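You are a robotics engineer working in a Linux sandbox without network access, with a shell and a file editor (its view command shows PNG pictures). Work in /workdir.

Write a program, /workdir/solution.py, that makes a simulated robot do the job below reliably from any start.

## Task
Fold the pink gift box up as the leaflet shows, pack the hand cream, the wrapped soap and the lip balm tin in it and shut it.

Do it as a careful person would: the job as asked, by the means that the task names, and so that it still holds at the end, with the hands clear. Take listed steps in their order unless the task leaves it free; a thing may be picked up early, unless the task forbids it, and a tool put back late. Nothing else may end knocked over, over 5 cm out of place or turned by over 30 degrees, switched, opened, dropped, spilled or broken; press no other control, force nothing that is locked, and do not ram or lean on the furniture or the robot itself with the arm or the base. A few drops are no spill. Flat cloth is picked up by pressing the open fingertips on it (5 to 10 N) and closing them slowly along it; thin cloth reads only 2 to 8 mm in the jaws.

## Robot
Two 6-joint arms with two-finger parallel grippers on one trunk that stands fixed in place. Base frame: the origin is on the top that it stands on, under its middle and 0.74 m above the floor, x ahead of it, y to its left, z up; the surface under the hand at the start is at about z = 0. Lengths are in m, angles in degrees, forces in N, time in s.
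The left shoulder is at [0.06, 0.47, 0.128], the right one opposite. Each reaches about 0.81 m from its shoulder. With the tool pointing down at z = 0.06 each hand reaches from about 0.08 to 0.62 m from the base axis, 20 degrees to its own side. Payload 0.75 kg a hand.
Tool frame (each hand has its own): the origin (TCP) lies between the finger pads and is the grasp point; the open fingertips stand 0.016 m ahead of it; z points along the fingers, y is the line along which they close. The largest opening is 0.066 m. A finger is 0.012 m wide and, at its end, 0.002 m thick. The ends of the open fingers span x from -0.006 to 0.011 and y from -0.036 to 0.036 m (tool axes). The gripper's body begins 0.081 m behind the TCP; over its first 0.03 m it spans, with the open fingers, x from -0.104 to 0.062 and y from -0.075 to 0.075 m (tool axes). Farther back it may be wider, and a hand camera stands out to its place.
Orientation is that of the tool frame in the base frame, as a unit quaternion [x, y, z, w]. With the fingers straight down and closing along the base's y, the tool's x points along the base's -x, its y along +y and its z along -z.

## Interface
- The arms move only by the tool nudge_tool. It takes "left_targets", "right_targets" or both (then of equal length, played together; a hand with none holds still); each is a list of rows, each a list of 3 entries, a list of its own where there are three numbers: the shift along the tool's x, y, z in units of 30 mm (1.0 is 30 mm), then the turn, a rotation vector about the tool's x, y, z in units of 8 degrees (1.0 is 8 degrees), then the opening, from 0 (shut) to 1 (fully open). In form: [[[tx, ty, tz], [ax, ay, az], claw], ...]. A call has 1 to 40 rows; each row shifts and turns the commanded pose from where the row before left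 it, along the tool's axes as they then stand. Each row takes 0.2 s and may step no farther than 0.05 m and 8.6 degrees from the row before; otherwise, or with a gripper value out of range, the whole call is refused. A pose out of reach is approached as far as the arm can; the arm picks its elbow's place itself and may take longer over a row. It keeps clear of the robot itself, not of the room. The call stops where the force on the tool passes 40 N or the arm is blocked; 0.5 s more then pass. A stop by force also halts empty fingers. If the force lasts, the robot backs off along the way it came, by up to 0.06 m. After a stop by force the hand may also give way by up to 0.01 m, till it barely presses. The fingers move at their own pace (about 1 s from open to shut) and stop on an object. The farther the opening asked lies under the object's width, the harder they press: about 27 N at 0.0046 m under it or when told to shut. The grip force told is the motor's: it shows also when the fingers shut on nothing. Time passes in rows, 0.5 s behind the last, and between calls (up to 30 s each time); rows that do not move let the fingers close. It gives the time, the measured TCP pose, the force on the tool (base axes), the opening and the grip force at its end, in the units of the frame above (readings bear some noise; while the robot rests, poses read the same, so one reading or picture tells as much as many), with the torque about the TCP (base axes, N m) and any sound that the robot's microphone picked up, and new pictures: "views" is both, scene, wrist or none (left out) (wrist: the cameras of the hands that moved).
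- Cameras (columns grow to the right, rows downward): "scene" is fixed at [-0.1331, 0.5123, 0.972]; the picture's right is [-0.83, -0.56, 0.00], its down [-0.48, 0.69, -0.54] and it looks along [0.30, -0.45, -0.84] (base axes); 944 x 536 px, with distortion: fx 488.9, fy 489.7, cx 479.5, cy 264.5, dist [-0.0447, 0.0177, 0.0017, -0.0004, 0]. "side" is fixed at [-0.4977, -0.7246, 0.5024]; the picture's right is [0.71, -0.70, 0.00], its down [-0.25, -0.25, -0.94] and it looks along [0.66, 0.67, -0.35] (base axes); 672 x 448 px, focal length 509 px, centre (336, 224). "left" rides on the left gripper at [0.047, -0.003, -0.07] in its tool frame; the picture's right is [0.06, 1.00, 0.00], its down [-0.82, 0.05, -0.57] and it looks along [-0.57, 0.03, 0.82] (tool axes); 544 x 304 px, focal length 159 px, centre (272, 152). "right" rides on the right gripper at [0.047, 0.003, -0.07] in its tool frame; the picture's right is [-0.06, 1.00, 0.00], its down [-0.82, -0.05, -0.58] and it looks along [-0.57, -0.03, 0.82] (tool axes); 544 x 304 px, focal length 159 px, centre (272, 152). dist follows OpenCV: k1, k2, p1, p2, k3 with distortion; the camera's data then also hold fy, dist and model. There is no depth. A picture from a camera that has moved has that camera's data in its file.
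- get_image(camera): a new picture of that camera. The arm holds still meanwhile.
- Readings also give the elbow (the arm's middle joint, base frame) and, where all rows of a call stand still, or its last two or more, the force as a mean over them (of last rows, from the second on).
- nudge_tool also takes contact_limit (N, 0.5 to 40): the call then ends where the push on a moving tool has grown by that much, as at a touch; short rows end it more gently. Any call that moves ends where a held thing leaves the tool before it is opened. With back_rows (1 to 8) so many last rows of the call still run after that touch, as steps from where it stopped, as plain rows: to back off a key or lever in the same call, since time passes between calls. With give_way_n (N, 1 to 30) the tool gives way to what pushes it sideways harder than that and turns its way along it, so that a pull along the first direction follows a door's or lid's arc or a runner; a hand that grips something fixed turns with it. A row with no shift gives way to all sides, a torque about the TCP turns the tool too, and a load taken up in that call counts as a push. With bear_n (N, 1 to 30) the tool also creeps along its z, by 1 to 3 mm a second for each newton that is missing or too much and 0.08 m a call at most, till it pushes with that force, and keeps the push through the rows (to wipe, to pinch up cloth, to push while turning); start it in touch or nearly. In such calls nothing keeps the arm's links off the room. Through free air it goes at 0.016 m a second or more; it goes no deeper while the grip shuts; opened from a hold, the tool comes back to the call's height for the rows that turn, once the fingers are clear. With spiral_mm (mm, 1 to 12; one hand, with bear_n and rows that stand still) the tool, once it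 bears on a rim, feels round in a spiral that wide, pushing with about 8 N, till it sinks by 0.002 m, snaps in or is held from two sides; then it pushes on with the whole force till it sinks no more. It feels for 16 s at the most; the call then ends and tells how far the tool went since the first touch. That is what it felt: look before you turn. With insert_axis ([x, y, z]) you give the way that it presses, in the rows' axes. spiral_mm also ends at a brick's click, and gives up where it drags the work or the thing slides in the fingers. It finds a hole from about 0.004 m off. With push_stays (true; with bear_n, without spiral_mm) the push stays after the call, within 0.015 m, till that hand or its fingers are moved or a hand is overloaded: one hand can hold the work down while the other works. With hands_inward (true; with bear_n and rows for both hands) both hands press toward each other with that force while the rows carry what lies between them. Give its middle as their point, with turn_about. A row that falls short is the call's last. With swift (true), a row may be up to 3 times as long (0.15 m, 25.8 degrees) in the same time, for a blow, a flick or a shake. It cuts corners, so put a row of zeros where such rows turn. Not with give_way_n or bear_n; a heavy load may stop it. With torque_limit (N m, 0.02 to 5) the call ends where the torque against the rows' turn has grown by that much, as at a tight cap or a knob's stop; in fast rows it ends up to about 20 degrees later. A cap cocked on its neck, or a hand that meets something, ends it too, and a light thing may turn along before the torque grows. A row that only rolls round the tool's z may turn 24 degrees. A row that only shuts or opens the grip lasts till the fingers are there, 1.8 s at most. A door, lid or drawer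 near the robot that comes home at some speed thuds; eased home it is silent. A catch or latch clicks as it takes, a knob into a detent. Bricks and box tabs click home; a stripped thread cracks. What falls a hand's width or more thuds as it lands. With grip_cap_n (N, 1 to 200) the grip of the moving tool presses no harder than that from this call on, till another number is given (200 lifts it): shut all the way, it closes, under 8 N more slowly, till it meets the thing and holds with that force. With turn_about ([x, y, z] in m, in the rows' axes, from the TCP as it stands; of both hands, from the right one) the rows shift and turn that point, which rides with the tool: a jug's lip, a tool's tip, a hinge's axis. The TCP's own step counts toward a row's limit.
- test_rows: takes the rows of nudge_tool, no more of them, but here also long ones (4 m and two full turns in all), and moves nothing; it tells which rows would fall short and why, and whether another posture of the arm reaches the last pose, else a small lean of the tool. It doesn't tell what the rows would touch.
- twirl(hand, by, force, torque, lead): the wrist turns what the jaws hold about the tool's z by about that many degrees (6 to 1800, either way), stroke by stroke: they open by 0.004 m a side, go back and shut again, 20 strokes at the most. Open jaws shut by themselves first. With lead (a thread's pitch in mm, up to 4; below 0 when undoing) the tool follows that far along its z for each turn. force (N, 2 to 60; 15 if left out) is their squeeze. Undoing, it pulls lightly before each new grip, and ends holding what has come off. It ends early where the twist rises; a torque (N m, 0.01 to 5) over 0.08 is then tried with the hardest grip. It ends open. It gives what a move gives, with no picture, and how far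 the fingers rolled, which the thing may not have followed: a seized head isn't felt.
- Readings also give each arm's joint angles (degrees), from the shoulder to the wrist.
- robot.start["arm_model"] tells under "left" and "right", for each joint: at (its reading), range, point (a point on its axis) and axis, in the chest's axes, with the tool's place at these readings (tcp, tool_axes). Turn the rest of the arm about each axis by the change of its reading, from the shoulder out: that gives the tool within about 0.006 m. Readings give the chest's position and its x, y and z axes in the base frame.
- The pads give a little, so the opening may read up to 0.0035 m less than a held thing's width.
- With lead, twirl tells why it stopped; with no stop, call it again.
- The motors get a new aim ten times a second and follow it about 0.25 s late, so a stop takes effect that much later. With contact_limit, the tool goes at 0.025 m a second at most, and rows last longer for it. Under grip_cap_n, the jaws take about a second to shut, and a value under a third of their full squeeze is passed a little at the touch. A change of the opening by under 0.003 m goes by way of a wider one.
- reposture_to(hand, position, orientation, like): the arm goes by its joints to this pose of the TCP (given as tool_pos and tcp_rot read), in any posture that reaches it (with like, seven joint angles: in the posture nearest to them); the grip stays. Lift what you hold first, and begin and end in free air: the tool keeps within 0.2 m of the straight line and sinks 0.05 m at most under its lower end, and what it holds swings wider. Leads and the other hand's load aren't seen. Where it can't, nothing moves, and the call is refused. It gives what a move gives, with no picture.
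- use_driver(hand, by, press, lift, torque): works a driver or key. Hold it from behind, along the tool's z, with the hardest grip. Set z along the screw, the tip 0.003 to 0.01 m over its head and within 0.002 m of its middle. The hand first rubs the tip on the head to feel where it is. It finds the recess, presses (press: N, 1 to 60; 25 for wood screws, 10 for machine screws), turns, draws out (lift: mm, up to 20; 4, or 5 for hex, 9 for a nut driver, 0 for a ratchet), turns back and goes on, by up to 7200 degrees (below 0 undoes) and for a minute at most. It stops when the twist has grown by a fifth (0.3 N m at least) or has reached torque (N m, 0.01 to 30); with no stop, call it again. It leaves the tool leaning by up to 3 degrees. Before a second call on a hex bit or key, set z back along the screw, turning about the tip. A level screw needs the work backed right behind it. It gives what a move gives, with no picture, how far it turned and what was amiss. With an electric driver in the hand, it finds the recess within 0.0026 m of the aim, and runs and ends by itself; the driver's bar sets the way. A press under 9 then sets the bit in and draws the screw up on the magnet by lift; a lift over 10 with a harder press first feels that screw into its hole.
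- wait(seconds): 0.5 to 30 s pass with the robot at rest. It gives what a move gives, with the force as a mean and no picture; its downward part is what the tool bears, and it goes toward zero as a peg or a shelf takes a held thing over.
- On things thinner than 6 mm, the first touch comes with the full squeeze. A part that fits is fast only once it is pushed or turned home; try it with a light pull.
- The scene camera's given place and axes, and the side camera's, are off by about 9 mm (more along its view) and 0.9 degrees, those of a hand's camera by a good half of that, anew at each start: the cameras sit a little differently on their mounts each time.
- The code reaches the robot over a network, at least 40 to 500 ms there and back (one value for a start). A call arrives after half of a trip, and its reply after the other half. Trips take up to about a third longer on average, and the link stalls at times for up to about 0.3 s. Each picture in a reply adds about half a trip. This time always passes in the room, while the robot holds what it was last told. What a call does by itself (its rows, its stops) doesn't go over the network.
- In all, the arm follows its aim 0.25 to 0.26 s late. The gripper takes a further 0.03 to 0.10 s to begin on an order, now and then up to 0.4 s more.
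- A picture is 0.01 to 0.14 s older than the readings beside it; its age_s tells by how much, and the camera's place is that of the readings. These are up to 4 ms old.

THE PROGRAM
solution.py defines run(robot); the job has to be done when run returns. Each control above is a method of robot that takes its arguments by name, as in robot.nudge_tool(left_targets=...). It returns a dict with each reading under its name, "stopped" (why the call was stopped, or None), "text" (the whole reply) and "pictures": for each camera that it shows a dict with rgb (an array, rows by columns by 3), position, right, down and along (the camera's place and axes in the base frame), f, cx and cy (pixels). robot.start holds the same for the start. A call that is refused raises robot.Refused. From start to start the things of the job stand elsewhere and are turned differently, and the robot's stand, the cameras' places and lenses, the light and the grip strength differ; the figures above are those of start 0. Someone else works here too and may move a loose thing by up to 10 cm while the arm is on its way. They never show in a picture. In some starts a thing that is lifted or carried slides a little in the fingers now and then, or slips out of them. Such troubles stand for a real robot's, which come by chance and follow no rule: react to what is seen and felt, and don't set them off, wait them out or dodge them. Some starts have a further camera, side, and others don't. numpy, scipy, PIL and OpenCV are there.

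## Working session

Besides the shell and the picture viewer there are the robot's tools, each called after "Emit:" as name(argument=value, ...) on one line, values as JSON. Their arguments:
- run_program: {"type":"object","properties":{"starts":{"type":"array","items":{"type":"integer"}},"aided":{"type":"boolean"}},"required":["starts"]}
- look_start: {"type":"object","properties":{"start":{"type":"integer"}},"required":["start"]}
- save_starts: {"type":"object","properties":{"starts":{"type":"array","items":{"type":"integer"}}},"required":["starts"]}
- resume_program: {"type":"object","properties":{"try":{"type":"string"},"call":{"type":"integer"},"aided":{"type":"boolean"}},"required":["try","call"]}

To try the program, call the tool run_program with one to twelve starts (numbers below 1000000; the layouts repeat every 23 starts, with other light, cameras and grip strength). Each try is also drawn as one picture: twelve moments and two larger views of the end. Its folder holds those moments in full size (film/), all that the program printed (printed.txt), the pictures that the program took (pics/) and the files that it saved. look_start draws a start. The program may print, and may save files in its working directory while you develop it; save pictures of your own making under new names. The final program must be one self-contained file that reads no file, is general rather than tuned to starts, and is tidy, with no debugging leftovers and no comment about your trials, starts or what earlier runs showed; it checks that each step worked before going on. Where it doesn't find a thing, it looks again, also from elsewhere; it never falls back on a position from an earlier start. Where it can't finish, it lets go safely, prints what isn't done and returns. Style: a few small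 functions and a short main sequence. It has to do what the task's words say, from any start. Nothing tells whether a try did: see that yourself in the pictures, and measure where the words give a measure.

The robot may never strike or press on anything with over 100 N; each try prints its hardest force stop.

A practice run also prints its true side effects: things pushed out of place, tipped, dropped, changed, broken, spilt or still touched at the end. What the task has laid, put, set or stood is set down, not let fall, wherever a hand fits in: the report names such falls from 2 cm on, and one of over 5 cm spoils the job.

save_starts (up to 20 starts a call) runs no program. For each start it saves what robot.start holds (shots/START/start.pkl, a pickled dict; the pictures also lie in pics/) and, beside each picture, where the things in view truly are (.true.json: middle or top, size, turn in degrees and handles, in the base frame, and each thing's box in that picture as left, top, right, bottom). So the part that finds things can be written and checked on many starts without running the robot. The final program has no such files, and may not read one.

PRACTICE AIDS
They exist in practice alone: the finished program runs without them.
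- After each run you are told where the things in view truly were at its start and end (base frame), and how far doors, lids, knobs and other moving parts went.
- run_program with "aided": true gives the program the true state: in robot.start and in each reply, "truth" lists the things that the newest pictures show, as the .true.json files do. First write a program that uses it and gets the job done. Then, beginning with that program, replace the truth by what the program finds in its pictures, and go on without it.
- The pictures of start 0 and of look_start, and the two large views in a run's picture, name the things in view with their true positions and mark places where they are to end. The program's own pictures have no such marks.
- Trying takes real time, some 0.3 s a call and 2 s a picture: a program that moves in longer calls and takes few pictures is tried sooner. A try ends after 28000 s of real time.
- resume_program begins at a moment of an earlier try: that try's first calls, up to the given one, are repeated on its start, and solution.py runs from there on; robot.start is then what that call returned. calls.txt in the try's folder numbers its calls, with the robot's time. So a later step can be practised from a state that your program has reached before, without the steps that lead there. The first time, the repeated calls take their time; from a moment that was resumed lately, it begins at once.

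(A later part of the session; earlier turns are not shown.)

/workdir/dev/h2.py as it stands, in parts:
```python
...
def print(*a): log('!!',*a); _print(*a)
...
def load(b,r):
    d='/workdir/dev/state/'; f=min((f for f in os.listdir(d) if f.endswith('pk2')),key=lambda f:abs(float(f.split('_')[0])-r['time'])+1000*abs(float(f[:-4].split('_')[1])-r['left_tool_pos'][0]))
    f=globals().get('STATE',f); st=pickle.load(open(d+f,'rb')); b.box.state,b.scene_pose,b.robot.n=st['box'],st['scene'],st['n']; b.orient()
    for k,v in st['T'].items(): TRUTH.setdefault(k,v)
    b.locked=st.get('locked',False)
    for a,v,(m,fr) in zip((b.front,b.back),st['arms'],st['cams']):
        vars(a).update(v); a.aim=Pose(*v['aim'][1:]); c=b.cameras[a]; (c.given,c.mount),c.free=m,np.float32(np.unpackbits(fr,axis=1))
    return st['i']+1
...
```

```bash
cd /workdir && cat src/a_arm.py; sed -n 1,260p src/b_see.py
```

```text
"""Folds the pink gift box as its leaflet shows, packs the three gifts and shuts it.

Lengths are in mm, angles in degrees and forces in N.
"""
import copy
import functools
import re

import cv2
import numpy as np
from scipy.ndimage import map_coordinates
from scipy.optimize import least_squares
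from scipy.spatial.transform import Rotation

X, Y, Z = np.eye(3)


class Failed(Exception):
    """A step did not work."""


def vec(*values):
    return np.array(values, float)


def unit(v):
    return np.asarray(v, float) / np.linalg.norm(v)


def sin(angle):
    return np.sin(np.radians(angle))


def cos(angle):
    return np.cos(np.radians(angle))


def rot(axis, angle):
    """The matrix of a turn about a unit axis."""
    k = np.array([[0, -axis[2], axis[1]], [axis[2], 0, -axis[0]], [-axis[1], axis[0], 0]])
    return np.eye(3) + sin(angle) * k + (1 - cos(angle)) * k @ k


def frame(axes, origin):
    m = np.eye(4)
    m[:3, :3], m[:3, 3] = axes, origin
    return m


def small_move(six, pivot=0 * X):
    """The frame of a shift and a rotation vector."""
    turn = cv2.Rodrigues(np.radians(six[3:]))[0]
    return frame(turn, six[:3] + pivot - turn @ pivot)


def moved(m, points):
    return points @ m[:3, :3].T + m[:3, 3]


# ---------------------------------------------------------------- the arms

SHOULDER = {"left": vec(60, 470, 128), "right": vec(60, -470, 128)}
JOINT_AXES = (Z, Y, Y, X, Y, X)
LINKS = (0 * X, vec(59.55, 0, 300), 200 * X, 100 * X, 104.7 * X, 95 * X)
FLANGE = np.column_stack([-Z, Y, X])
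JOINT_RANGE = vec((-172, -60, -86, -172, 8, -172), (172, 68, 86, 172, 124, 172))
OFFSET_SPREAD = vec(1, 0.7, 0.7, 2, 2, 2)
STIFFNESS = vec(2400, 7400, 4400, 1900, 1900, 600)  # N mm a degree
FINGERTIPS = vec(3, 0, 16)  # midway between them, in the tool's axes
WIDEST = 66


def chain(side, q):
    """TCP, tool axes, and a point on each joint's axis with that axis."""
    p, axes, points, hinges = SHOULDER[side], np.eye(3), [], []
    for axis, link, angle in zip(JOINT_AXES, LINKS, q):
        points.append(p)
        hinges.append(axes @ axis)
        axes = axes @ rot(axis, angle)
        p = p + axes @ link
    return p, axes @ FLANGE, np.array(points), np.array(hinges)


def joints_for(side, p, axes):
    """The joint angles, elbow up, that give this TCP and these tool axes."""
    w = p - 199.7 * axes[:, 2] - SHOULDER[side]
    out, span, upper = np.hypot(w[0], w[1]), np.linalg.norm(w), np.linalg.norm(LINKS[1])
    rise = np.arctan2(w[2], out) + np.arccos(min(1, (upper**2 + span**2 - 300**2) / (2 * upper * span)))
    fore = np.degrees(np.arctan2(w[2] - upper * np.sin(rise), out - upper * np.cos(rise)))
    waist = np.degrees(np.arctan2(w[1], w[0]))
    shoulder = np.degrees(np.arctan2(300, 59.55) - rise)
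    m = (rot(Z, waist) @ rot(Y, -fore)).T @ axes @ FLANGE.T
    wrist = np.degrees([np.arctan2(m[1, 0], -m[2, 0]), np.arccos(m[0, 0]), np.arctan2(m[0, 1], m[0, 2])])
    return vec(waist, shoulder, -fore - shoulder, *wrist)


def friction_band(side, q):
    """By how much the command has to lead each joint to move it backward and forward."""
    p, _, points, hinges = chain(side, q)
    moment = 0.8 * points[2] + 1.5 * points[4] + 0.5 * p - 2.8 * points[0]
    load = abs(np.cross(hinges[1], moment)[2]) * 0.00981
    return (vec(-0.17, -0.5 - 0.198 * load, -0.73, -0.2, -0.22, -0.2),
            vec(0.15, 0.5 - 0.072 * load, 0.07, 0.15, 0.22, 0.2))


class Pose:
    """A hand's aim: the point between its fingertips, its axes, its opening and the force it exerts."""

    def __init__(self, tips, axes, gap, force=(0, 0, 0)):
        self.tips, self.axes, self.gap, self.force = vec(*tips), axes, gap, vec(*force)

    def toward(self, other, part):
        turn = Rotation.from_matrix(self.axes.T @ other.axes).as_rotvec()
        return Pose(self.tips + part * (other.tips - self.tips),
                    self.axes @ Rotation.from_rotvec(part * turn).as_matrix(),
                    self.gap + part * (other.gap - self.gap),
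                    self.force + part * (other.force - self.force))

    def steps_to(self, other, pace):
        turn = np.degrees(Rotation.from_matrix(self.axes.T @ other.axes).magnitude())
        return int(np.ceil(max(np.linalg.norm(other.tips - self.tips) / pace, turn / min(7, pace),
                               abs(other.gap - self.gap) / 12, np.linalg.norm(other.force - self.force) / 4, 1)))

    def shifted(self, by):
        return Pose(self.tips + by, self.axes, self.gap)

    def half_turned(self):
        return Pose(self.tips, self.axes * vec(-1, -1, 1), self.gap, self.force)


class Arm:
    """Turns aims into rows for nudge_tool, allowing for the joints' offsets, friction and softness."""

    def __init__(self, side, reply):
        self.side, self.offsets, self.room_behind = side, np.zeros(6), 300
        self.read(reply)
        self.restart(min(self.width, WIDEST))

    def read(self, reply):
        self.tcp = 1000 * vec(*reply[self.side + "_tool_pos"])
        self.axes = Rotation.from_quat(reply[self.side + "_tcp_rot"]).as_matrix()
        self.q = joints_for(self.side, self.tcp, self.axes)
        self.width = 1000 * reply[self.side + "_grip_width"]
        self.force, self.posture = vec(*reply[self.side + "_wrist_force"]), reply[self.side + "_joint angles"]

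    def tool(self, q):
        """The tool's true frame at these readings of the joints."""
        return frame(*chain(self.side, q + self.offsets)[1::-1])

    def actual(self):
        return Pose(moved(self.tool(self.q), FINGERTIPS), self.tool(self.q)[:3, :3], self.width)

    def recalibrate(self, offsets):
        self.offsets = offsets
        self.aim = Pose(moved(self.tool(self.wanted), FINGERTIPS), self.tool(self.wanted)[:3, :3], self.aim.gap)

    def restart(self, gap):
        """Take the measured pose for the commanded one, as the robot does after a stop."""
        self.sent, self.wanted, self.lead = (self.tcp, self.axes), self.q, np.zeros(6)
        self.aim = self.actual()
        self.aim.gap = gap

    def settle(self):
        """Take the height at which a pressing hand has come to rest for its aim, and tell the difference."""
        rise = self.actual().tips[2] - self.aim.tips[2]
        self.aim = Pose(self.aim.tips + rise * Z, self.aim.axes, self.aim.gap, self.aim.force)
        self.wanted = self.joints(self.aim)
        return rise

    def joints(self, pose):
        return joints_for(self.side, pose.tips - pose.axes @ FINGERTIPS, pose.axes) - self.offsets

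    def reaches(self, pose):
        """Whether the joints allow the pose, with the elbow clear of what stands behind the arm."""
        q = self.joints(pose)
        elbow_back = 300 * sin(-q[1]) * abs(sin(q[0]))
        return bool(np.all(q > JOINT_RANGE[0]) and np.all(q < JOINT_RANGE[1]) and elbow_back < self.room_behind)

    def command(self, pose):
        """The TCP and axes to command next so that the hand comes to this pose."""
        q = self.joints(pose)
        back, forth = friction_band(self.side, q)
        _, _, points, hinges = chain(self.side, q)
        q += np.cross(hinges, pose.tips - points) @ pose.force / STIFFNESS
        self.lead = np.clip(self.lead + (q - self.wanted) * (forth - back) / 0.25, back, forth)
        self.wanted, self.aim = q, pose
        return chain(self.side, q + self.lead)[:2]

    def rows_needed(self, command):
        turn = np.degrees(Rotation.from_matrix(self.sent[1].T @ command[1]).magnitude())
        return int(max(np.linalg.norm(command[0] - self.sent[0]) // 48, turn // 8.4)) + 1

    def rows(self, command, count):
        (p, axes), self.sent = self.sent, command
        turn = Rotation.from_matrix(axes.T @ command[1]).as_rotvec() / count
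        claw = float(np.clip(self.aim.gap / WIDEST, 0, 1))
        return [[((axes @ Rotation.from_rotvec(i * turn).as_matrix()).T @ (command[0] - p) / count / 30).tolist(),
                 (np.degrees(turn) / 8).tolist(), claw] for i in range(count)]


class Arms:
    """Both arms, moved singly or together."""

    def __init__(self, robot):
        self.robot, self.clicks = robot, 0
        self.left, self.right = Arm("left", robot.start), Arm("right", robot.start)

    def call(self, control, **arguments):
        """Use a control that moves or waits, count the clicks heard, and tell what cut it short if anything did."""
        reply = getattr(self.robot, control)(**arguments)
        self.clicks += reply["text"].count("click")
        cut = reply["stopped"] or ("out of reach" in reply["text"] and "a pose was out of reach")
        for arm in (self.left, self.right):
            arm.read(reply)
            if cut:
                arm.restart(arm.aim.gap)
        return cut

    def anchor(self, arm):
        """Give an arm in free air a commanded pose that is known, as rows only add to it and their errors add up."""
        self.call("reposture_to", hand=arm.side, position=(arm.sent[0] / 1000).tolist(),
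                  orientation=Rotation.from_matrix(arm.sent[1]).as_quat().tolist(), like=list(arm.posture))

    def move(self, ways, pace=10):
        """Lead each arm of ways through its list of poses, by at most pace mm a row."""
        for arm, way in ways.items():
            for pose in way:
                if not arm.reaches(pose):
                    raise Failed(f"the {arm.side} hand can't reach {pose.tips.round()} with joints {arm.joints(pose).round()}")
        steps, starts = [], [arm.aim for arm in ways]
        for goals in zip(*ways.values()):
            count = max(start.steps_to(goal, pace) for start, goal in zip(starts, goals))
            steps += [{arm: start.toward(goal, (i + 1) / count) for arm, start, goal in zip(ways, starts, goals)}
                      for i in range(count)]
            starts = goals
        while steps:
            steps = steps[self.play(steps):]

    def play(self, steps):
        """Send as many of the steps as one call takes, and tell how many were done."""
        rows, step_of_row = {arm: [] for arm in steps[0]}, []
        for done, step in enumerate(steps, 1):
            commands = {arm: arm.command(pose) for arm, pose in step.items()}
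            count = max(arm.rows_needed(command) for arm, command in commands.items())
            for arm, command in commands.items():
                rows[arm] += arm.rows(command, count)
            step_of_row += [done] * count
            if len(step_of_row) > 35:
                break
        cut = self.call("nudge_tool", **{arm.side + "_targets": some for arm, some in rows.items()})
        if cut and "left the tool" in cut:
            row = re.search(r"row (\d+)", cut)
            return step_of_row[int(row[1]) - 1] if row else done
        if cut:
            raise Failed(cut)
        return done


# ---------------------------------------------------------------- seeing

def ramp(value, low, high):
    return np.clip((value - low) / (high - low), 0, 1)


def sample(image, pixels):
    return map_coordinates(image, [pixels[..., 1], pixels[..., 0]], order=1, output=float)


def camera_pose(picture):
    return frame(np.column_stack([picture[k] for k in ("right", "down", "along")]), 1000 * vec(*picture["position"]))


class View:
    """A picture sorted by colours, with its camera's pose and how far that pose may be off."""

    def __init__(self, picture):
        self.given = self.pose = camera_pose(picture)
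        self.slack, self.pivot = vec(12, 12, 20, 1.2, 1.2, 1.2), 0 * X
        self.focal = vec(picture["f"], picture.get("fy", picture["f"]))
        self.middle, self.lens = vec(picture["cx"], picture["cy"]) - 0.5, picture.get("dist", np.zeros(5))
        rgb = cv2.GaussianBlur(np.float32(picture["rgb"]), (0, 0), 0.7) + 4
        red, blue = np.log(rgb[..., 0] / rgb[..., 1]), np.log(rgb[..., 2] / rgb[..., 1])
        self.light, self.free = rgb.max(2), np.ones(rgb.shape[:2], np.float32)
        lit = self.light / np.percentile(self.light, 85)
        wood = (lit > 0.5) & (red + blue < 0.1) & (red - blue > 0.25)
        if wood.sum() > 3000:
            red -= np.clip(np.median(red[wood]) - 0.19, -0.1, 0.1)
            blue -= np.clip(np.median(blue[wood]) + 0.29, -0.1, 0.1)
        self.colours = {"pink": ramp(red + blue, 0, 0.3) * ramp(red - blue, 0.04, 0.12) * ramp(lit, 0.25, 0.35),
                        "green": ramp(-red, 0.05, 0.25) * (lit > 0.1),
                        "purple": ramp(blue, 0.04, 0.24) * ramp(blue - red, -0.04, 0.04) * (lit > 0.15),
                        "gold": ramp(-blue, 0.36, 0.52) * (red > -0.08) * (lit > 0.12),
                        "grey": np.float32(abs(red - blue) < 0.22)}
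        self.unhidden = np.float32((lit > 0.55) | ((lit > 0.25) & (red - blue > 0.35)))
        self.unshaded = np.float32(lit > 0.2)

    def place(self, pose, pivot, shift, turn):
        """Set the pose, which may be off by this shift and by this turn about the pivot."""
        self.pose, self.pivot, self.slack = pose, moved(np.linalg.inv(pose), pivot), np.repeat(vec(shift, turn), 3)

    def project(self, points, shift=np.zeros(6)):
        """The pixels of points, and how many pixels a mm spans there."""
        p = moved(np.linalg.inv(self.pose @ small_move(shift, self.pivot)), points)
        depth = np.maximum(p[..., 2], 5)
        x, y = np.clip(p[..., 0] / depth, -20, 20), np.clip(p[..., 1] / depth, -20, 20)
        k1, k2, p1, p2, k3 = self.lens
        r2 = np.minimum(x * x + y * y, 3)
        swell = 1 + r2 * (k1 + r2 * (k2 + r2 * k3)) + 2 * (p1 * y + p2 * x)
        return np.stack([x * swell + p2 * r2, y * swell + p1 * r2], -1) * self.focal + self.middle, self.focal[0] / depth

    def unproject(self, pixel, height):
        """The point at this height that a pixel shows, roughly."""
        ray = self.pose[:3, :3] @ vec(*(pixel - self.middle) / self.focal, 1)
        return self.pose[:3, 3] + ray * (height - self.pose[2, 3]) / min(ray[2], -0.01)


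class Shape:
    """A thing of one colour. Its state begins with x, y and its turn; faces() gives its outlines."""

    @property
    def pose(self):
        return frame(rot(Z, self.state[2]), (*self.state[:2], 0))

    def draw(self, view, state, scale=1.0):
        mask = np.zeros((np.array(view.light.shape) * scale).round().astype(int), np.uint8)
        for face in self.faces(state):
            cv2.fillPoly(mask, [np.int32(8 * ((view.project(face)[0] + 0.5) * scale - 0.5))], 1, shift=3)
        return mask

    def evidence(self, view):
        """For each pixel 1 where it has the thing's colour, -1 where it hasn't and 0 where an arm may hide it."""
        colour = view.colours[self.colour]
        return colour - (1 - colour) * view.unhidden

    def score(self, views, state):
        return sum(float(self.evidence(view)[self.draw(view, state) > 0].sum()) for view in views)

    def search(self, view, turns, reach):
        """States at which the thing's silhouette fits best, one for each turn, within reach of where it was."""
        middle, per_mm = view.project(vec(*self.state[:2], self.height / 2))
        scale = min(1.0, 1 / (per_mm * self.grain))
        evidence = cv2.resize(self.evidence(view), None, fx=scale, fy=scale, interpolation=cv2.INTER_AREA)
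        pad, found = int(reach * per_mm * scale) + 1, []
        evidence = np.pad(np.float32(evidence), pad + 1)
        for turn in turns:
            state = self.state.copy()
            state[2] += turn
            mask = self.draw(view, state, scale)
            x, y, w, h = cv2.boundingRect(mask)
            if w:
                fits = cv2.matchTemplate(evidence[y + 1:y + h + 2 * pad + 1, x + 1:x + w + 2 * pad + 1],
                                         np.float32(mask[y:y + h, x:x + w]), cv2.TM_CCORR)
                shift = (vec(*cv2.minMaxLoc(fits)[3]) - pad) / scale
                state[:2] += (view.unproject(middle + shift, self.height / 2) - view.unproject(middle, self.height / 2))[:2]
            found.append(state)
        return sorted(found, key=lambda state: -self.score([view], state))

    def edges(self, view, state, radius):
        """Which points of the silhouette have an edge of the colour near them, where, and its direction."""
        outlines = [view.project(face) for face in self.faces(state, view.pose[:3, 3])]
        normals = []
        for pixels, _ in outlines:
            along = np.roll(pixels, -1, 0) - np.roll(pixels, 1, 0)
            out = along[:, ::-1] * vec(1, -1) / (np.linalg.norm(along, axis=1, keepdims=True) + 1e-9)
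            normals.append(out * np.sign(np.sum(pixels[:, 0] * along[:, 1])))
        pixels, per_mm, normals = *map(np.concatenate, zip(*outlines)), np.concatenate(normals)
        beyond = normals * (2 + 3 * per_mm[:, None])
        shown = np.all((pixels > 0) & (pixels < view.light.shape[::-1]), 1)
        index = np.flatnonzero(shown & (sample(self.draw(view, state), pixels + beyond) == 0))
        steps, colour, out = np.linspace(-radius, radius, 61), view.colours[self.colour], normals[index, None]
        lines = pixels[index, None] + out * steps[:, None]
        fall = sample(colour, lines - out) - sample(colour, lines + out)
        fall *= (sample(self.evidence(view), lines + beyond[index, None]) < -0.5) * (1 - 0.3 * (steps / radius)**2)
        good = fall.max(1) > 0.3
        return index[good], lines[good, fall.argmax(1)[good]], normals[index[good]], per_mm[index[good]]

    def fit(self, views, slack, radii=(20, 14, 9, 6, 4, 3, 3)):
        """Adjust the state and the views' poses till the silhouette lies on the edges, sought within radii (mm).

        Tells how many points of it then do so.
        """
        size, given = len(self.state), [view.pose for view in views]
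        spread = np.concatenate([slack, *(view.slack for view in views)])
        change, first, agree = np.zeros(len(spread)), self.state, 0
        for radius in radii:
            misses, slopes = [], []
            for i, view in enumerate(views):
                per_mm = view.focal[0] / np.linalg.norm(view.pose[:3, 3] - vec(*self.state[:2], 0))
                index, pixels, normals, per_mm = self.edges(view, self.state, 1 + radius * per_mm)

                def miss(step):
                    points = np.concatenate(self.faces(self.state + step[:size], view.pose[:3, 3], self.state))[index]
                    seen = view.project(points, step[size + 6 * i:][:6])[0]
                    return np.sum((seen - pixels) * normals, 1) / np.hypot(0.3, 0.5 * per_mm)

                misses.append(miss(0 * change))
                slopes.append(np.zeros((len(index), len(spread))))
                for k in [*np.flatnonzero(slack), *range(size + 6 * i, size + 6 * i + 6)]:
                    slopes[-1][:, k] = (miss(0.01 * np.eye(len(spread))[k]) - misses[-1]) * spread[k] / 0.01
            misses, slopes, step = np.concatenate(misses), np.concatenate(slopes), 0 * change
            for width in (2 * radius, radius, radius / 2, radius / 2):
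                weighted = slopes.T / (1 + ((misses + slopes @ step) / width)**2)**2 / 4
                step = -np.linalg.solve(weighted @ slopes + np.eye(len(step)), weighted @ misses + change)
            change = change + step
            self.state, agree = first + (change * spread)[:size], int(np.sum(abs(misses + slopes @ step) < 2))
            for view, pose, shift in zip(views, given, (change * spread)[size:].reshape(-1, 6)):
                view.pose = pose @ small_move(shift, view.pivot)
        return agree


def outline(*corners):
    """Points at most 4 mm apart round a polygon."""
    corners = np.c_[np.array(corners, float), np.zeros(len(corners))]
    return np.concatenate([np.linspace(a, b, int(np.linalg.norm(b - a) / 4) + 1, endpoint=False)
                           for a, b in zip(corners, np.roll(corners, -1, 0))])


def mirrored(*half):
    return outline(*half, *((-x, y) for x, y in half[::-1]))


def blank():
    """The flat box, its y toward the lid. Each panel: parent, a point on its crease, the way from there, outline."""
    panels = {
        "floor": (None, 0 * Y, Y, mirrored((81.5, -88.2), (81.5, 85))),
        "front wall": ("floor", -88.2 * Y, -Y, mirrored((83, -139.1), (83, -88.2))),
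        "wall top": ("front wall", -139.1 * Y, -Y, mirrored((81, -146), (81, -139.1))),
        "inner wall": ("wall top", -146 * Y, -Y,
                       mirrored((29, -196.5), (30, -200), (61, -200), (62, -196.5), (76.5, -196.5), (80, -146))),
        "back wall": ("floor", 85 * Y, Y, mirrored((82, 85), (82, 135.9))),
        "lid": ("back wall", 135.9 * Y, Y, mirrored((77, 135.9), (77, 299))),
        "flap": ("lid", 299 * Y, Y, mirrored((72, 299), (60.5, 342)))}
    for name, sign in (("left", -1), ("right", 1)):
        for panel, (parent, crease, out, corners) in {
            "side": ("floor", 81.5 * X, X, [(81.5, -85), (132.7, -85), (132.7, 82), (81.5, 82)]),
            "front ear": (name + " side", -84.8 * Y, -Y,
                          [(85, -85), (85, -145.5), (121, -145.5), (131.3, -126), (131.3, -85)]),
            "back ear": (name + " side", 81.6 * Y, Y, [(85, 82), (85, 139.5), (121, 139.5), (131.3, 120.5), (131.3, 82)]),
            "wing": ("lid", 77 * X, X, [(77, 142), (88, 146), (98, 154), (110, 171), (120, 188.5), (120, 276), (77, 293)]),
        }.items():
            flip = vec(sign, 1, 1)
            panels[f"{name} {panel}"] = (parent, flip * crease, flip * out, flip * outline(*corners))
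    return panels


PANELS = blank()
BOARD = 9  # the height of the grey board that the gifts lie on


class Box(Shape):
    """The gift box. Its state goes on with the angle of each panel's crease."""

    colour, height, grain = "pink", 3, 5

    def __init__(self, x, y):
        self.state, self.unsure = np.r_[x, y, np.zeros(1 + len(PANELS))], []

    @staticmethod
    def slot(panel):
        return 3 + list(PANELS).index(panel)

    def __getitem__(self, panel):
        return self.state[self.slot(panel)]

    def __setitem__(self, panel, angle):
        self.state[self.slot(panel)] = angle

    def expect(self, angles):
        """Note the angles to which some panels are about to be folded, for the next look to check."""
        for panel, angle in angles.items():
            self[panel] = angle
            self.unsure.append(panel)

    @staticmethod
    @functools.lru_cache(maxsize=64)
    def frames(*state):
        frames = {None: frame(rot(Z, state[2]), (*state[:2], 1.5))}
        for (name, (parent, crease, out, _)), angle in zip(PANELS.items(), state[3:]):
            turn = rot((out[1], -out[0], 0), angle)
            frames[name] = frames[parent] @ frame(turn, crease - turn @ crease)
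        return frames

    def faces(self, state, eye=None, like=None):
        """Both faces of each panel or, given an eye, the one turned to it in the state like this."""
        frames, faces = self.frames(*state), []
        for name, (*_, points) in PANELS.items():
            if eye is None:
                faces += [moved(frames[name], points + rise * Z) for rise in (-1.5, 1.5)]
            else:
                m = self.frames(*(state if like is None else like))[name]
                faces.append(moved(frames[name], points + 1.5 * np.sign(m[:3, 2] @ (eye - m[:3, 3])) * Z))
        return faces

    def scan(self, views, state):
        """The state with each unsure crease at the angle that fits best, or as it was if the views tell nothing."""
        for slot in map(self.slot, self.unsure):
            trials = np.tile(state, (26, 1))
            trials[1:, slot] = range(0, 125, 5)
            state = max(trials, key=lambda trial: self.score(views, trial) - 1.5 * abs(trial[slot] - self.state[slot]))
        return state

    def track(self, views):
        """Whether the views, the first of them from the scene camera, show the box. Its state follows them."""
        stayed = self.scan(views, self.state)
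        elsewhere = self.search(views[0], range(-40, 41, 4), 130)[0]
        self.state = max(self.scan(views, stayed), self.scan(views, elsewhere), key=lambda state: self.score(views, state))
        slack = [6 * (panel in self.unsure or "ear" in panel and self[panel] < 0) + 2 * (panel == "back wall" and self[panel] > 0)
                 for panel in PANELS]
        if self.fit(views, vec(20, 20, 8, *slack), (14, 9, 6, 4, 3, 3)) < 30:
            return False
        self.unsure = []
        return True


def filled(colour):
    """A map of a colour with each larger patch made convex, which takes in its label."""
```

```bash
cd /workdir && cat leaf.py; ls pics; cat dev/h2.py; cat su.sh ll.sh st.sh; sed -n 260,380p src/b_see.py
```

```text
import cv2,numpy as np
# super-resolve the leaflet from many starts
ref=cv2.imread('shots/13/pics/000_scene.png')
cv2.imwrite('t.png',cv2.resize(ref[50:330,170:490],None,fx=4,fy=4,interpolation=cv2.INTER_CUBIC))

# ---- dev harness
import pickle,os,time as _time,traceback
np.set_printoptions(precision=1,suppress=True,linewidth=200)
def log(*a):
    with open('log.txt','a') as f: _print(*a,file=f)
_print=print
def print(*a): log('!!',*a); _print(*a)
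TRUTH={}
def things(r):
    T={t['name'].replace('pink gift box','').replace('lid wing','wing').replace('lid flap','flap').strip() or 'box':t for t in r.get('truth',[])}; TRUTH.update(T); return T
ab=lambda k:''.join(w[0] for w in k.split()).upper()
def angles(r):
    T=things(r)
    o=' '.join(ab(k)+'=%.0f'%t['now'] for k,t in sorted(T.items()) if 'now' in t and abs(t['now']-SHOWN.get(k,0))>1.4)
    SHOWN.update({k:t['now'] for k,t in T.items() if 'now' in t and abs(t['now']-SHOWN.get(k,0))>1.4})
    for k in ('box','hand cream','wrapped soap','lip balm tin','gift goods board','gift box leaflet'):
        if k in T:
            v=np.array([round(v*1000) for v in T[k]['centre']]+[round(T[k]['yaw']),round(T[k]['tilt'])])
            if abs((v-SHOWN.get(k,v if k!='box' else 0)+180)%360-180).max()>1.5: o+=' %s%s'%(k.split()[-1],v.tolist()); SHOWN[k]=v
            SHOWN.setdefault(k,v)
    return o
SHOWN={}
class Spy:
    def __init__(s,robot): s.r=robot; s.start=robot.start; s.Refused=robot.Refused; s.n=0; s.last=robot.start; s.b=None; angles(s.last)
    def __reduce__(s): return (int,(s.n,))
    def __getattr__(s,k):
        def f(**kw):
            r=getattr(s.r,k)(**kw); s.n+=1; s.last={**s.last,**r}; o=''
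            where='>'.join('%s:%d'%(f.name,f.lineno) for f in traceback.extract_stack()[:-1] if f.filename==__file__ and f.name not in ('run','attempt','play','move','go','together','view','picture','spy_look','call','wait'))
            if k=='nudge_tool':
                for a in (s.b.front,s.b.back):
                    if a.side+'_targets' in kw:
                        a.read(r); I=np.linalg.inv(s.b.box.pose); w=moved(I,a.aim.tips)
                        o+=' %s%s e%s w%.1f f%s'%('FB'[a is s.b.back],w.round().astype(int),moved(I,a.actual().tips)-w,a.width,(I[:3,:3]@a.force).round().astype(int))
            log('  .',s.n,where,kw.get('camera',''),o,angles(r))
            if k=='get_image': os.makedirs('tr',exist_ok=True); pickle.dump({x:y for x,y in r.items() if x!='pictures'},open('tr/%d.pkl'%s.n,'wb'))
            for l in r['text'].split('\n'):
                if l and not l.startswith(('time','left_','right_','chest','stops so','hardest')) and k!='get_image' and 'picture' not in l and 'joints allow' not in l: log('   >',s.n,l[:200])
            return r
        return f
_look=Bench.look
def spy_look(s,*a,**k):
    U=list(s.box.unsure)
    try: return _look(s,*a,**k)
    finally:
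        if 'box' in TRUTH:
            t=TRUTH['box']; e=s.box.state[:3]-[t['centre'][0]*1000,t['centre'][1]*1000,t['yaw']]; e[2]=(e[2]+180)%360-180
            log('  look',s.robot.n,len(a),'err',e,' '.join('%s %.0f/%.0f'%(ab(p),s.box[p],TRUTH[p]['now']) for p in PANELS if p in TRUTH and (p in U or abs(s.box[p]-TRUTH[p]['now'])>(12 if 'ear' in p or p in('wall top','inner wall') else 3))))
Bench.look=spy_look
_find=Gift.find
def spy_find(s,v):
    ok=_find(s,v); t=TRUTH.get({'green':'hand cream','purple':'wrapped soap','gold':'lip balm tin'}[s.colour])
    log('  find',s.colour,ok,*([s.state.round(),'err',s.state[:2]-1000*vec(*t['centre'][:2])] if ok and t else [])); return ok
Gift.find=spy_find
def _flat(o):
    if isinstance(o,Pose): return ('Pose',o.tips,o.axes,o.gap,o.force)
    return o
def save(b,i):
    os.makedirs('state',exist_ok=True); t=b.robot.last['time']; log('MARK',STEPS[i][0],'call',b.robot.n,'t',t,'real %.0f'%(_time.time()-T0))
    pickle.dump(dict(i=i,n=b.robot.n,T=TRUTH,box=b.box.state,scene=b.scene_pose,arms=[{k:_flat(v) for k,v in vars(a).items()} for a in (b.front,b.back)],cams=[((b.cameras[a].given,b.cameras[a].mount),np.packbits(b.cameras[a].free>0,axis=1)) for a in (b.front,b.back)],
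        locked=b.locked,reply={k:v for k,v in b.robot.last.items() if k!='pictures'}),open('state/%.1f_%.4f.pk2'%(t,b.robot.last['left_tool_pos'][0]),'wb'))
def load(b,r):
    d='/workdir/dev/state/'; f=min((f for f in os.listdir(d) if f.endswith('pk2')),key=lambda f:abs(float(f.split('_')[0])-r['time'])+1000*abs(float(f[:-4].split('_')[1])-r['left_tool_pos'][0]))
    f=globals().get('STATE',f); st=pickle.load(open(d+f,'rb')); b.box.state,b.scene_pose,b.robot.n=st['box'],st['scene'],st['n']; b.orient()
    for k,v in st['T'].items(): TRUTH.setdefault(k,v)
    b.locked=st.get('locked',False)
    for a,v,(m,fr) in zip((b.front,b.back),st['arms'],st['cams']):
        vars(a).update(v); a.aim=Pose(*v['aim'][1:]); c=b.cameras[a]; (c.given,c.mount),c.free=m,np.float32(np.unpackbits(fr,axis=1))
    return st['i']+1
def run(robot):
    global T0; T0=_time.time()
    spy=Spy(robot)
    if robot.start['time']: spy.start={**robot.start,'pictures':{k:dict(right=X,down=Y,along=Z,position=0*X) for k in ('left','right')}}
    b=spy.b=Bench(spy); first=0
    if robot.start['time']: first=load(b,robot.start)
    else:
        for a in (b.front,b.back): b.arms.anchor(a)
    for i in range(first,min(len(STEPS),LAST)):
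        if not attempt(b,*STEPS[i]): log('GAVE UP',STEPS[i][0]); break
        if i==0: log('offsets',b.front.offsets,b.back.offsets,'box',b.box.state[:3])
        save(b,i)
    EXTRA(b)
LAST=99
def EXTRA(b): pass
#!/bin/sh
# troubles in the last N runs
cd /workdir; for d in $(ls -d runs/* | tail -${1:-12}); do echo "== $d $(grep MARK $d/log.txt | tail -1 | cut -c6-50) |$(grep '^  look' $d/log.txt | tail -1 | sed 's/.*\]//')"; grep "!!\|GAVE\|   >" $d/log.txt | grep -v "click, click" | sed 's/(the readings.*//' | tr -s ' ' | cut -c1-150 | uniq; done
#!/bin/sh
# tail of the last run's log
cd /workdir; d=${3:-$(ls runs | tail -1)}; echo $d; grep -v "look:\|hover:\|${2:-zzzz}" runs/$d/log.txt | sed 's/[a-zA-Z_]*:[0-9]*>//;s/>braced[^ ]*//;s/(the readings.*//' | tr -s ' ' | cut -c1-170 | tail -${1:-22}
#!/bin/sh
# st.sh RUN "mark after which" N [filter]
awk -v m="$2" 'f{print} /^MARK/&&index($0,m){f=1;print}' /workdir/runs/$1/log.txt | grep -v "look:\|hover:\|joints allow" | grep -v "${4:-zzzz}" | sed 's/[a-z_]*:[0-9]*>//;s/>braced[^ ]*//;s/(the readings.*//' | tr -s ' ' | head -$3 | cut -c1-${W:-190}
    """A map of a colour with each larger patch made convex, which takes in its label."""
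    patches = cv2.morphologyEx(np.uint8(colour > 0.5), cv2.MORPH_CLOSE, np.ones((7, 7)))
    solid = 0 * patches
    for border in cv2.findContours(patches, cv2.RETR_EXTERNAL, cv2.CHAIN_APPROX_NONE)[0]:
        if len(border) > 40:
            cv2.fillConvexPoly(solid, cv2.convexHull(border), 1)
    return np.maximum(colour * cv2.dilate(solid, np.ones((5, 5))), cv2.erode(solid, np.ones((3, 3))))


class Gift(Shape):
    """A gift that lies flat, its x along its length. Its state goes on with the height of its underside."""

    height, grain = 19.5, 2

    def __init__(self, colour, length, width):
        self.colour, self.width, self.round, self.state = colour, width, length == width, np.zeros(4)
        self.rim = mirrored((length / 2, -width / 2), (length / 2, width / 2))
        if self.round:
            self.rim = outline(*(width / 2 * vec(cos(angle), sin(angle)) for angle in range(0, 360, 8)))

    def faces(self, state, eye=None, like=None):
        return [self.rim @ rot(Z, -state[2]) + state[[0, 1, 3]] + rise * Z for rise in np.linspace(0, self.height, 6)]

    def evidence(self, view):
        colour = view.colours[self.colour]
        return colour - (1 - colour) * view.unshaded

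    def find(self, view):
        """Whether the view shows the gift. Its state then tells where it is."""
        view.colours[self.colour] = filled(view.colours[self.colour]) * view.free
        _, _, stats, middles = cv2.connectedComponentsWithStats(np.uint8(view.colours[self.colour] > 0.5))
        for patch in 1 + np.argsort(-stats[1:, cv2.CC_STAT_AREA])[:3]:
            self.state = vec(*view.unproject(middles[patch], self.height)[:2], 90, 5)
            if np.linalg.norm(self.state[:2] - view.pose[:2, 3]) > 350:
                continue
            self.state = self.search(view, [0] if self.round else range(-90, 90, 10), 30)[0]
            around = view.project(moved(self.pose, self.rim + [8 * unit(point) + BOARD * Z for point in self.rim]))[0]
            on_board = sample(view.colours["grey"], around).sum() > 0.45 * sample(view.free, around).sum()
            self.state[3] = BOARD if on_board else 1.5
            agree = self.fit([view], vec(20, 20, 0 if self.round else 10, 0), (8, 5, 3, 3))
            if agree > 25 and self.score([view], self.state) > 0.4 * np.sum(self.draw(view, self.state) * view.free):
                return True
        return False

    def is_in(self, box, view):
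        """Whether the view shows the gift's colour between the walls of the box."""
        grid = np.mgrid[-70:71:2, -70:71:2, 22:23].reshape(3, -1).T
        return np.sum(sample(view.colours[self.colour], view.project(moved(box.pose, grid))[0]) > 0.5) > 25


def fingertip_corners(fingers):
    """The pixels of the two corners of each open fingertip, from a fourfold enlarged mask."""
    corners, middle = [], fingers.shape[1] // 2
    for sign, half in ((-1, fingers[:, middle - 1::-1]), (1, fingers[:, middle:])):
        _, labels, stats, _ = cv2.connectedComponentsWithStats(half[200:760, :560].copy())
        if len(stats) < 2:
            raise Failed("a hand's camera doesn't show its fingers")
        v, u = np.nonzero(labels == 1 + stats[1:, cv2.CC_STAT_AREA].argmax())
        upper = np.argmin(u + v)
        lower = np.argmin(np.where(v < v[upper] + 110, u - 0.1 * v, np.inf))
        corners += [vec(middle + sign * u[k], 200 + v[k]) / 4 - 0.5 for k in (upper, lower)]
    return np.array(corners)


class HandCamera:
    """A hand's camera, with its given and its true place on the hand."""

    def __init__(self, arm, picture):
        self.arm, self.free = arm, 1
        self.given = self.mount = np.linalg.inv(frame(arm.axes, arm.tcp)) @ camera_pose(picture)

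    def joints(self, view):
        tool = view.given @ np.linalg.inv(self.given)
        return joints_for(self.arm.side, tool[:3, 3], tool[:3, :3])

    def find_mount(self, views):
        """The true place follows from where the open fingertips appear."""
        light = np.percentile([view.light for view in views], 70, 0)
        limit = 0.52 * np.median(light[60:160, 250:295])
        fingers = np.uint8(cv2.resize(light, None, fx=4, fy=4, interpolation=cv2.INTER_CUBIC) < limit)
        seen = fingertip_corners(cv2.morphologyEx(fingers, cv2.MORPH_OPEN, np.ones((9, 9))))
        corners = moved(views[0].pose @ np.linalg.inv(self.given),
                        FINGERTIPS + [(x, y * self.arm.width / 2, 0) for y in (-1, 1) for x in (5, -5)])
        fit = least_squares(lambda six: np.r_[2 * (views[0].project(corners, six)[0] - seen).ravel(),
                                              six / vec(8, 8, 8, 1, 1, 1)], np.zeros(6), loss="soft_l1")
        if fit.cost > 25:
            raise Failed(f"the {self.arm.side} fingertips can't be made out")
        self.mount, self.free = self.given @ small_move(fit.x), cv2.erode(np.float32(light > limit), np.ones((3, 3)))

    def place(self, view, shift=1.2, turn=0.35):
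        tool = self.arm.tool(self.joints(view))
        view.place(tool @ self.mount, moved(tool, FINGERTIPS), shift, turn)
        for image in (view.free, view.unhidden, view.unshaded, *view.colours.values()):
            image *= self.free
        return view


def calibrate(box, shots, radii):
    """Adjust the joints' offsets, the cameras' tilts and the flat box's place till the views of shots agree."""
    sightings = []
    for i, (camera, views) in enumerate(shots.items()):
        good = [(i, camera.arm, camera.joints(view), np.linalg.inv(box.pose) @ view.pose @ np.linalg.inv(camera.mount))
                for view in views if box.fit([camera.place(view, 15, 3)], 0 * box.state, radii) > 80]
        if len(good) < 4:
            raise Failed(f"the {camera.arm.side} hand's camera doesn't see the box")
        sightings += good

    def misses(x):
        offsets, tilts = x[3:15].reshape(2, 6), x[15:].reshape(2, 3)
        box.state[:3], rows = x[:3], [offsets.ravel() / np.tile(OFFSET_SPREAD, 2), tilts.ravel() / 0.5]
        for i, arm, q, tool in sightings:
            model = frame(*chain(arm.side, q + offsets[i])[1::-1]) @ small_move(np.r_[0 * X, tilts[i]], FINGERTIPS)
            off = np.linalg.inv(model) @ box.pose @ tool
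            rows += [(moved(off, FINGERTIPS) - FINGERTIPS) / 1.3, np.degrees(cv2.Rodrigues(off[:3, :3])[0][:, 0]) / 0.35]
        return np.concatenate(rows)

    x = least_squares(misses, np.r_[box.state[:3], np.zeros(18)], loss="soft_l1", f_scale=2).x
    box.state[:3] = x[:3]
    for camera, offsets, tilt in zip(shots, x[3:15].reshape(2, 6), x[15:].reshape(2, 3)):
        camera.arm.recalibrate(offsets)
        camera.mount = small_move(np.r_[0 * X, tilt], FINGERTIPS) @ camera.mount
```

```bash
cd /workdir && ls runs | head -30; ls runs/088_start100 runs/088_start100/film; grep -il leaflet runs/*/printed.txt 2>/dev/null | head; cat start0/pics/*.json | head -60; ls shots/13 shots/13/pics; python -c "
import json;d=json.load(open('shots/13/pics/000_scene.true.json'))
print(json.dumps(d)[:5000])"
```

```text
003_start3
004_start5
005_start5
005_start8
006_start7
007_start5
008_start5
009_start5
010_start5
011_start5
012_start5
013_start5
014_start5
015_start5
016_start5
017_start5
018_start5
019_start5
020_start5
021_start3
021_start5
021_start8
022_start5
023_start5
024_start5
025_start5
026_start5
027_start5
028_start5
029_start5
runs/088_start100:
calls.txt
film
film.png
log.txt
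pics
printed.txt
solution.py
state
tr

runs/088_start100/film:
00_0s.png
01_59s.png
02_121s.png
03_210s.png
04_343s.png
05_459s.png
06_563s.png
07_674s.png
08_753s.png
09_864s.png
10_977s.png
11_1094s.png
{"position": [0.3543, 0.4348, 0.3072], "right": [-0.0586, 0.9983, 0.0016], "down": [0.8228, 0.0474, 0.5663], "along": [0.5653, 0.0345, -0.8241], "f": 159.3, "cx": 272.0, "cy": 152.0, "age_s": 0.122}{"position": [0.3488, -0.4671, 0.275], "right": [0.0552, 0.9985, -0.0016], "down": [0.8217, -0.0446, 0.5683], "along": [0.5673, -0.0328, -0.8228], "f": 159.3, "cx": 272.0, "cy": 152.0, "age_s": 0.107}{"position": [-0.1331, 0.5123, 0.972], "right": [-0.8253, -0.5647, 0.0], "down": [-0.4755, 0.6949, -0.5394], "along": [0.3046, -0.4452, -0.842], "f": 488.9, "cx": 479.5, "cy": 264.5, "fy": 489.7, "dist": [-0.0447, 0.0177, 0.0017, -0.0004, 0], "model": "radial", "age_s": 0.104}{"position": [-0.4977, -0.7246, 0.5024], "right": [0.7117, -0.7025, 0.0], "down": [-0.2453, -0.2485, -0.937], "along": [0.6583, 0.6669, -0.3492], "f": 509.4, "cx": 336.0, "cy": 224.0, "age_s": 0.115}shots/13:
pics
start.pkl

shots/13/pics:
000_left.json
000_left.png
000_left.true.json
000_right.json
000_right.png
000_right.true.json
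000_scene.json
000_scene.png
000_scene.true.json
000_side.json
000_side.png
000_side.true.json
{"time_s": 0.0, "things": [{"name": "pink gift box", "centre": [0.189, -0.046, 0.002], "size": [0.163, 0.173, 0.003], "yaw": 149.0, "tilt": 0, "foot_top_z": [0.0, 0.003], "box": [425, 272, 538, 338]}, {"name": "hand cream", "centre": [0.217, 0.286, 0.019], "size": [0.09, 0.03, 0.02], "yaw": -88.0, "tilt": 0, "foot_top_z": [0.009, 0.029], "box": [244, 343, 315, 392]}, {"name": "pink gift box inside", "top": [0.188, -0.048, 0.003], "size": [0.136, 0.136], "yaw": 149.0}, {"name": "wrapped soap", "centre": [0.144, 0.283, 0.019], "size": [0.07, 0.044, 0.019], "yaw": -88.0, "tilt": 0, "foot_top_z": [0.009, 0.028], "box": [273, 371, 338, 420]}, {"name": "lip balm tin", "centre": [0.068, 0.28, 0.019], "size": [0.053, 0.053, 0.019], "yaw": -88.0, "tilt": 0, "foot_top_z": [0.009, 0.028], "box": [313, 407, 358, 448]}, {"name": "gift goods board", "centre": [0.142, 0.283, 0.005], "size": [0.14, 0.236, 0.009], "yaw": -88.0, "tilt": 0, "foot_top_z": [0.0, 0.009], "box": [223, 339, 401, 486]}, {"name": "pink gift box left lid wing", "centre": [0.156, -0.287, 0.002], "handles": [[0.163, -0.305, 0.002]], "moves": "turns", "axis": [-0.52, -0.85, 0.0], "pivot": [0.141, -0.273, 0.002], "now": 0.0, "shut_open": [90.0, 0.0], "box": [582, 255, 643, 270]}, {"name": "pink gift box left back ear", "centre": [0.222, -0.197, 0.002], "handles": [[0.202, -0.211, 0.002]], "moves": "turns", "axis": [-0.85, 0.52, 0.0], "pivot": [0.238, -0.173, 0.002], "now": 0.0, "shut_open": [90.0, 0.0], "box": [519, 256, 555, 272]}, {"name": "pink gift box inner wall", "centre": [0.277, 0.099, 0.002], "handles": [[0.286, 0.113, 0.002]], "moves": "turns", "axis": [0.85, -0.52, 0.0], "pivot": [0.264, 0.077, 0.002], "now": -0.0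, "shut_open": [90.0, 0.0], "box": [357, 280, 392, 340]}, {"name": "pink gift box left side", "centre": [0.28, -0.102, 0.002], "moves": "turns", "axis": [-0.52, -0.85, 0.0], "pivot": [0.258, -0.088, 0.002], "now": -0.0, "shut_open": [90.0, 0.0], "box": [425, 257, 524, 278]}, {"name": "pink gift box lid", "centre": [0.075, -0.233, 0.002], "moves": "turns", "axis": [-0.85, 0.52, 0.0], "pivot": [0.117, -0.164, 0.002], "now": 0.0, "shut_open": [90.0, 0.0], "box": [567, 266, 678, 326]}, {"name": "pink gift box right front ear", "centre": [0.156, 0.106, 0.002], "handles": [[0.171, 0.123, 0.002]], "moves": "turns", "axis": [0.85, -0.52, 0.0], "pivot": [0.14, 0.081, 0.002], "now": -0.0, "shut_open": [90.0, 0.0], "box": [393, 338, 435, 360]}]}
```

```bash
cd /workdir && find . -iname "*leaf*" | head; grep -l "leaflet" runs/*/solution.py | head -3; ls runs/003_start3 runs/003_start3/pics | head -40; ls -la m0.png m1.png t.png; ls pics
```

```text
./leaf.py
runs/024_start5/solution.py
runs/025_start5/solution.py
runs/026_start5/solution.py
runs/003_start3:
calls.txt
film
film.png
pics
printed.txt
solution.py

runs/003_start3/pics:
000_left.json
000_left.png
000_right.json
000_right.png
000_scene.json
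000_scene.png
000_side.json
000_side.png
038_left.json
038_left.png
038_scene.json
038_scene.png
040_left.json
040_left.png
-rw-r--r-- 1 agent agent  129845 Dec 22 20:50 m0.png
-rw-r--r-- 1 agent agent 3700835 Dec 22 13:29 m1.png
-rw-r--r-- 1 agent agent 1463671 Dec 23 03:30 t.png
```

```bash
cd /workdir && python -c "
import cv2,numpy as np
a=cv2.imread('runs/003_start3/pics/038_left.png');b=cv2.imread('runs/003_start3/pics/040_left.png')
cv2.imwrite('t.png',cv2.resize(np.vstack([a,b]),None,fx=2.2,fy=2.2,interpolation=cv2.INTER_CUBIC))"
```

```text
(no output)
```

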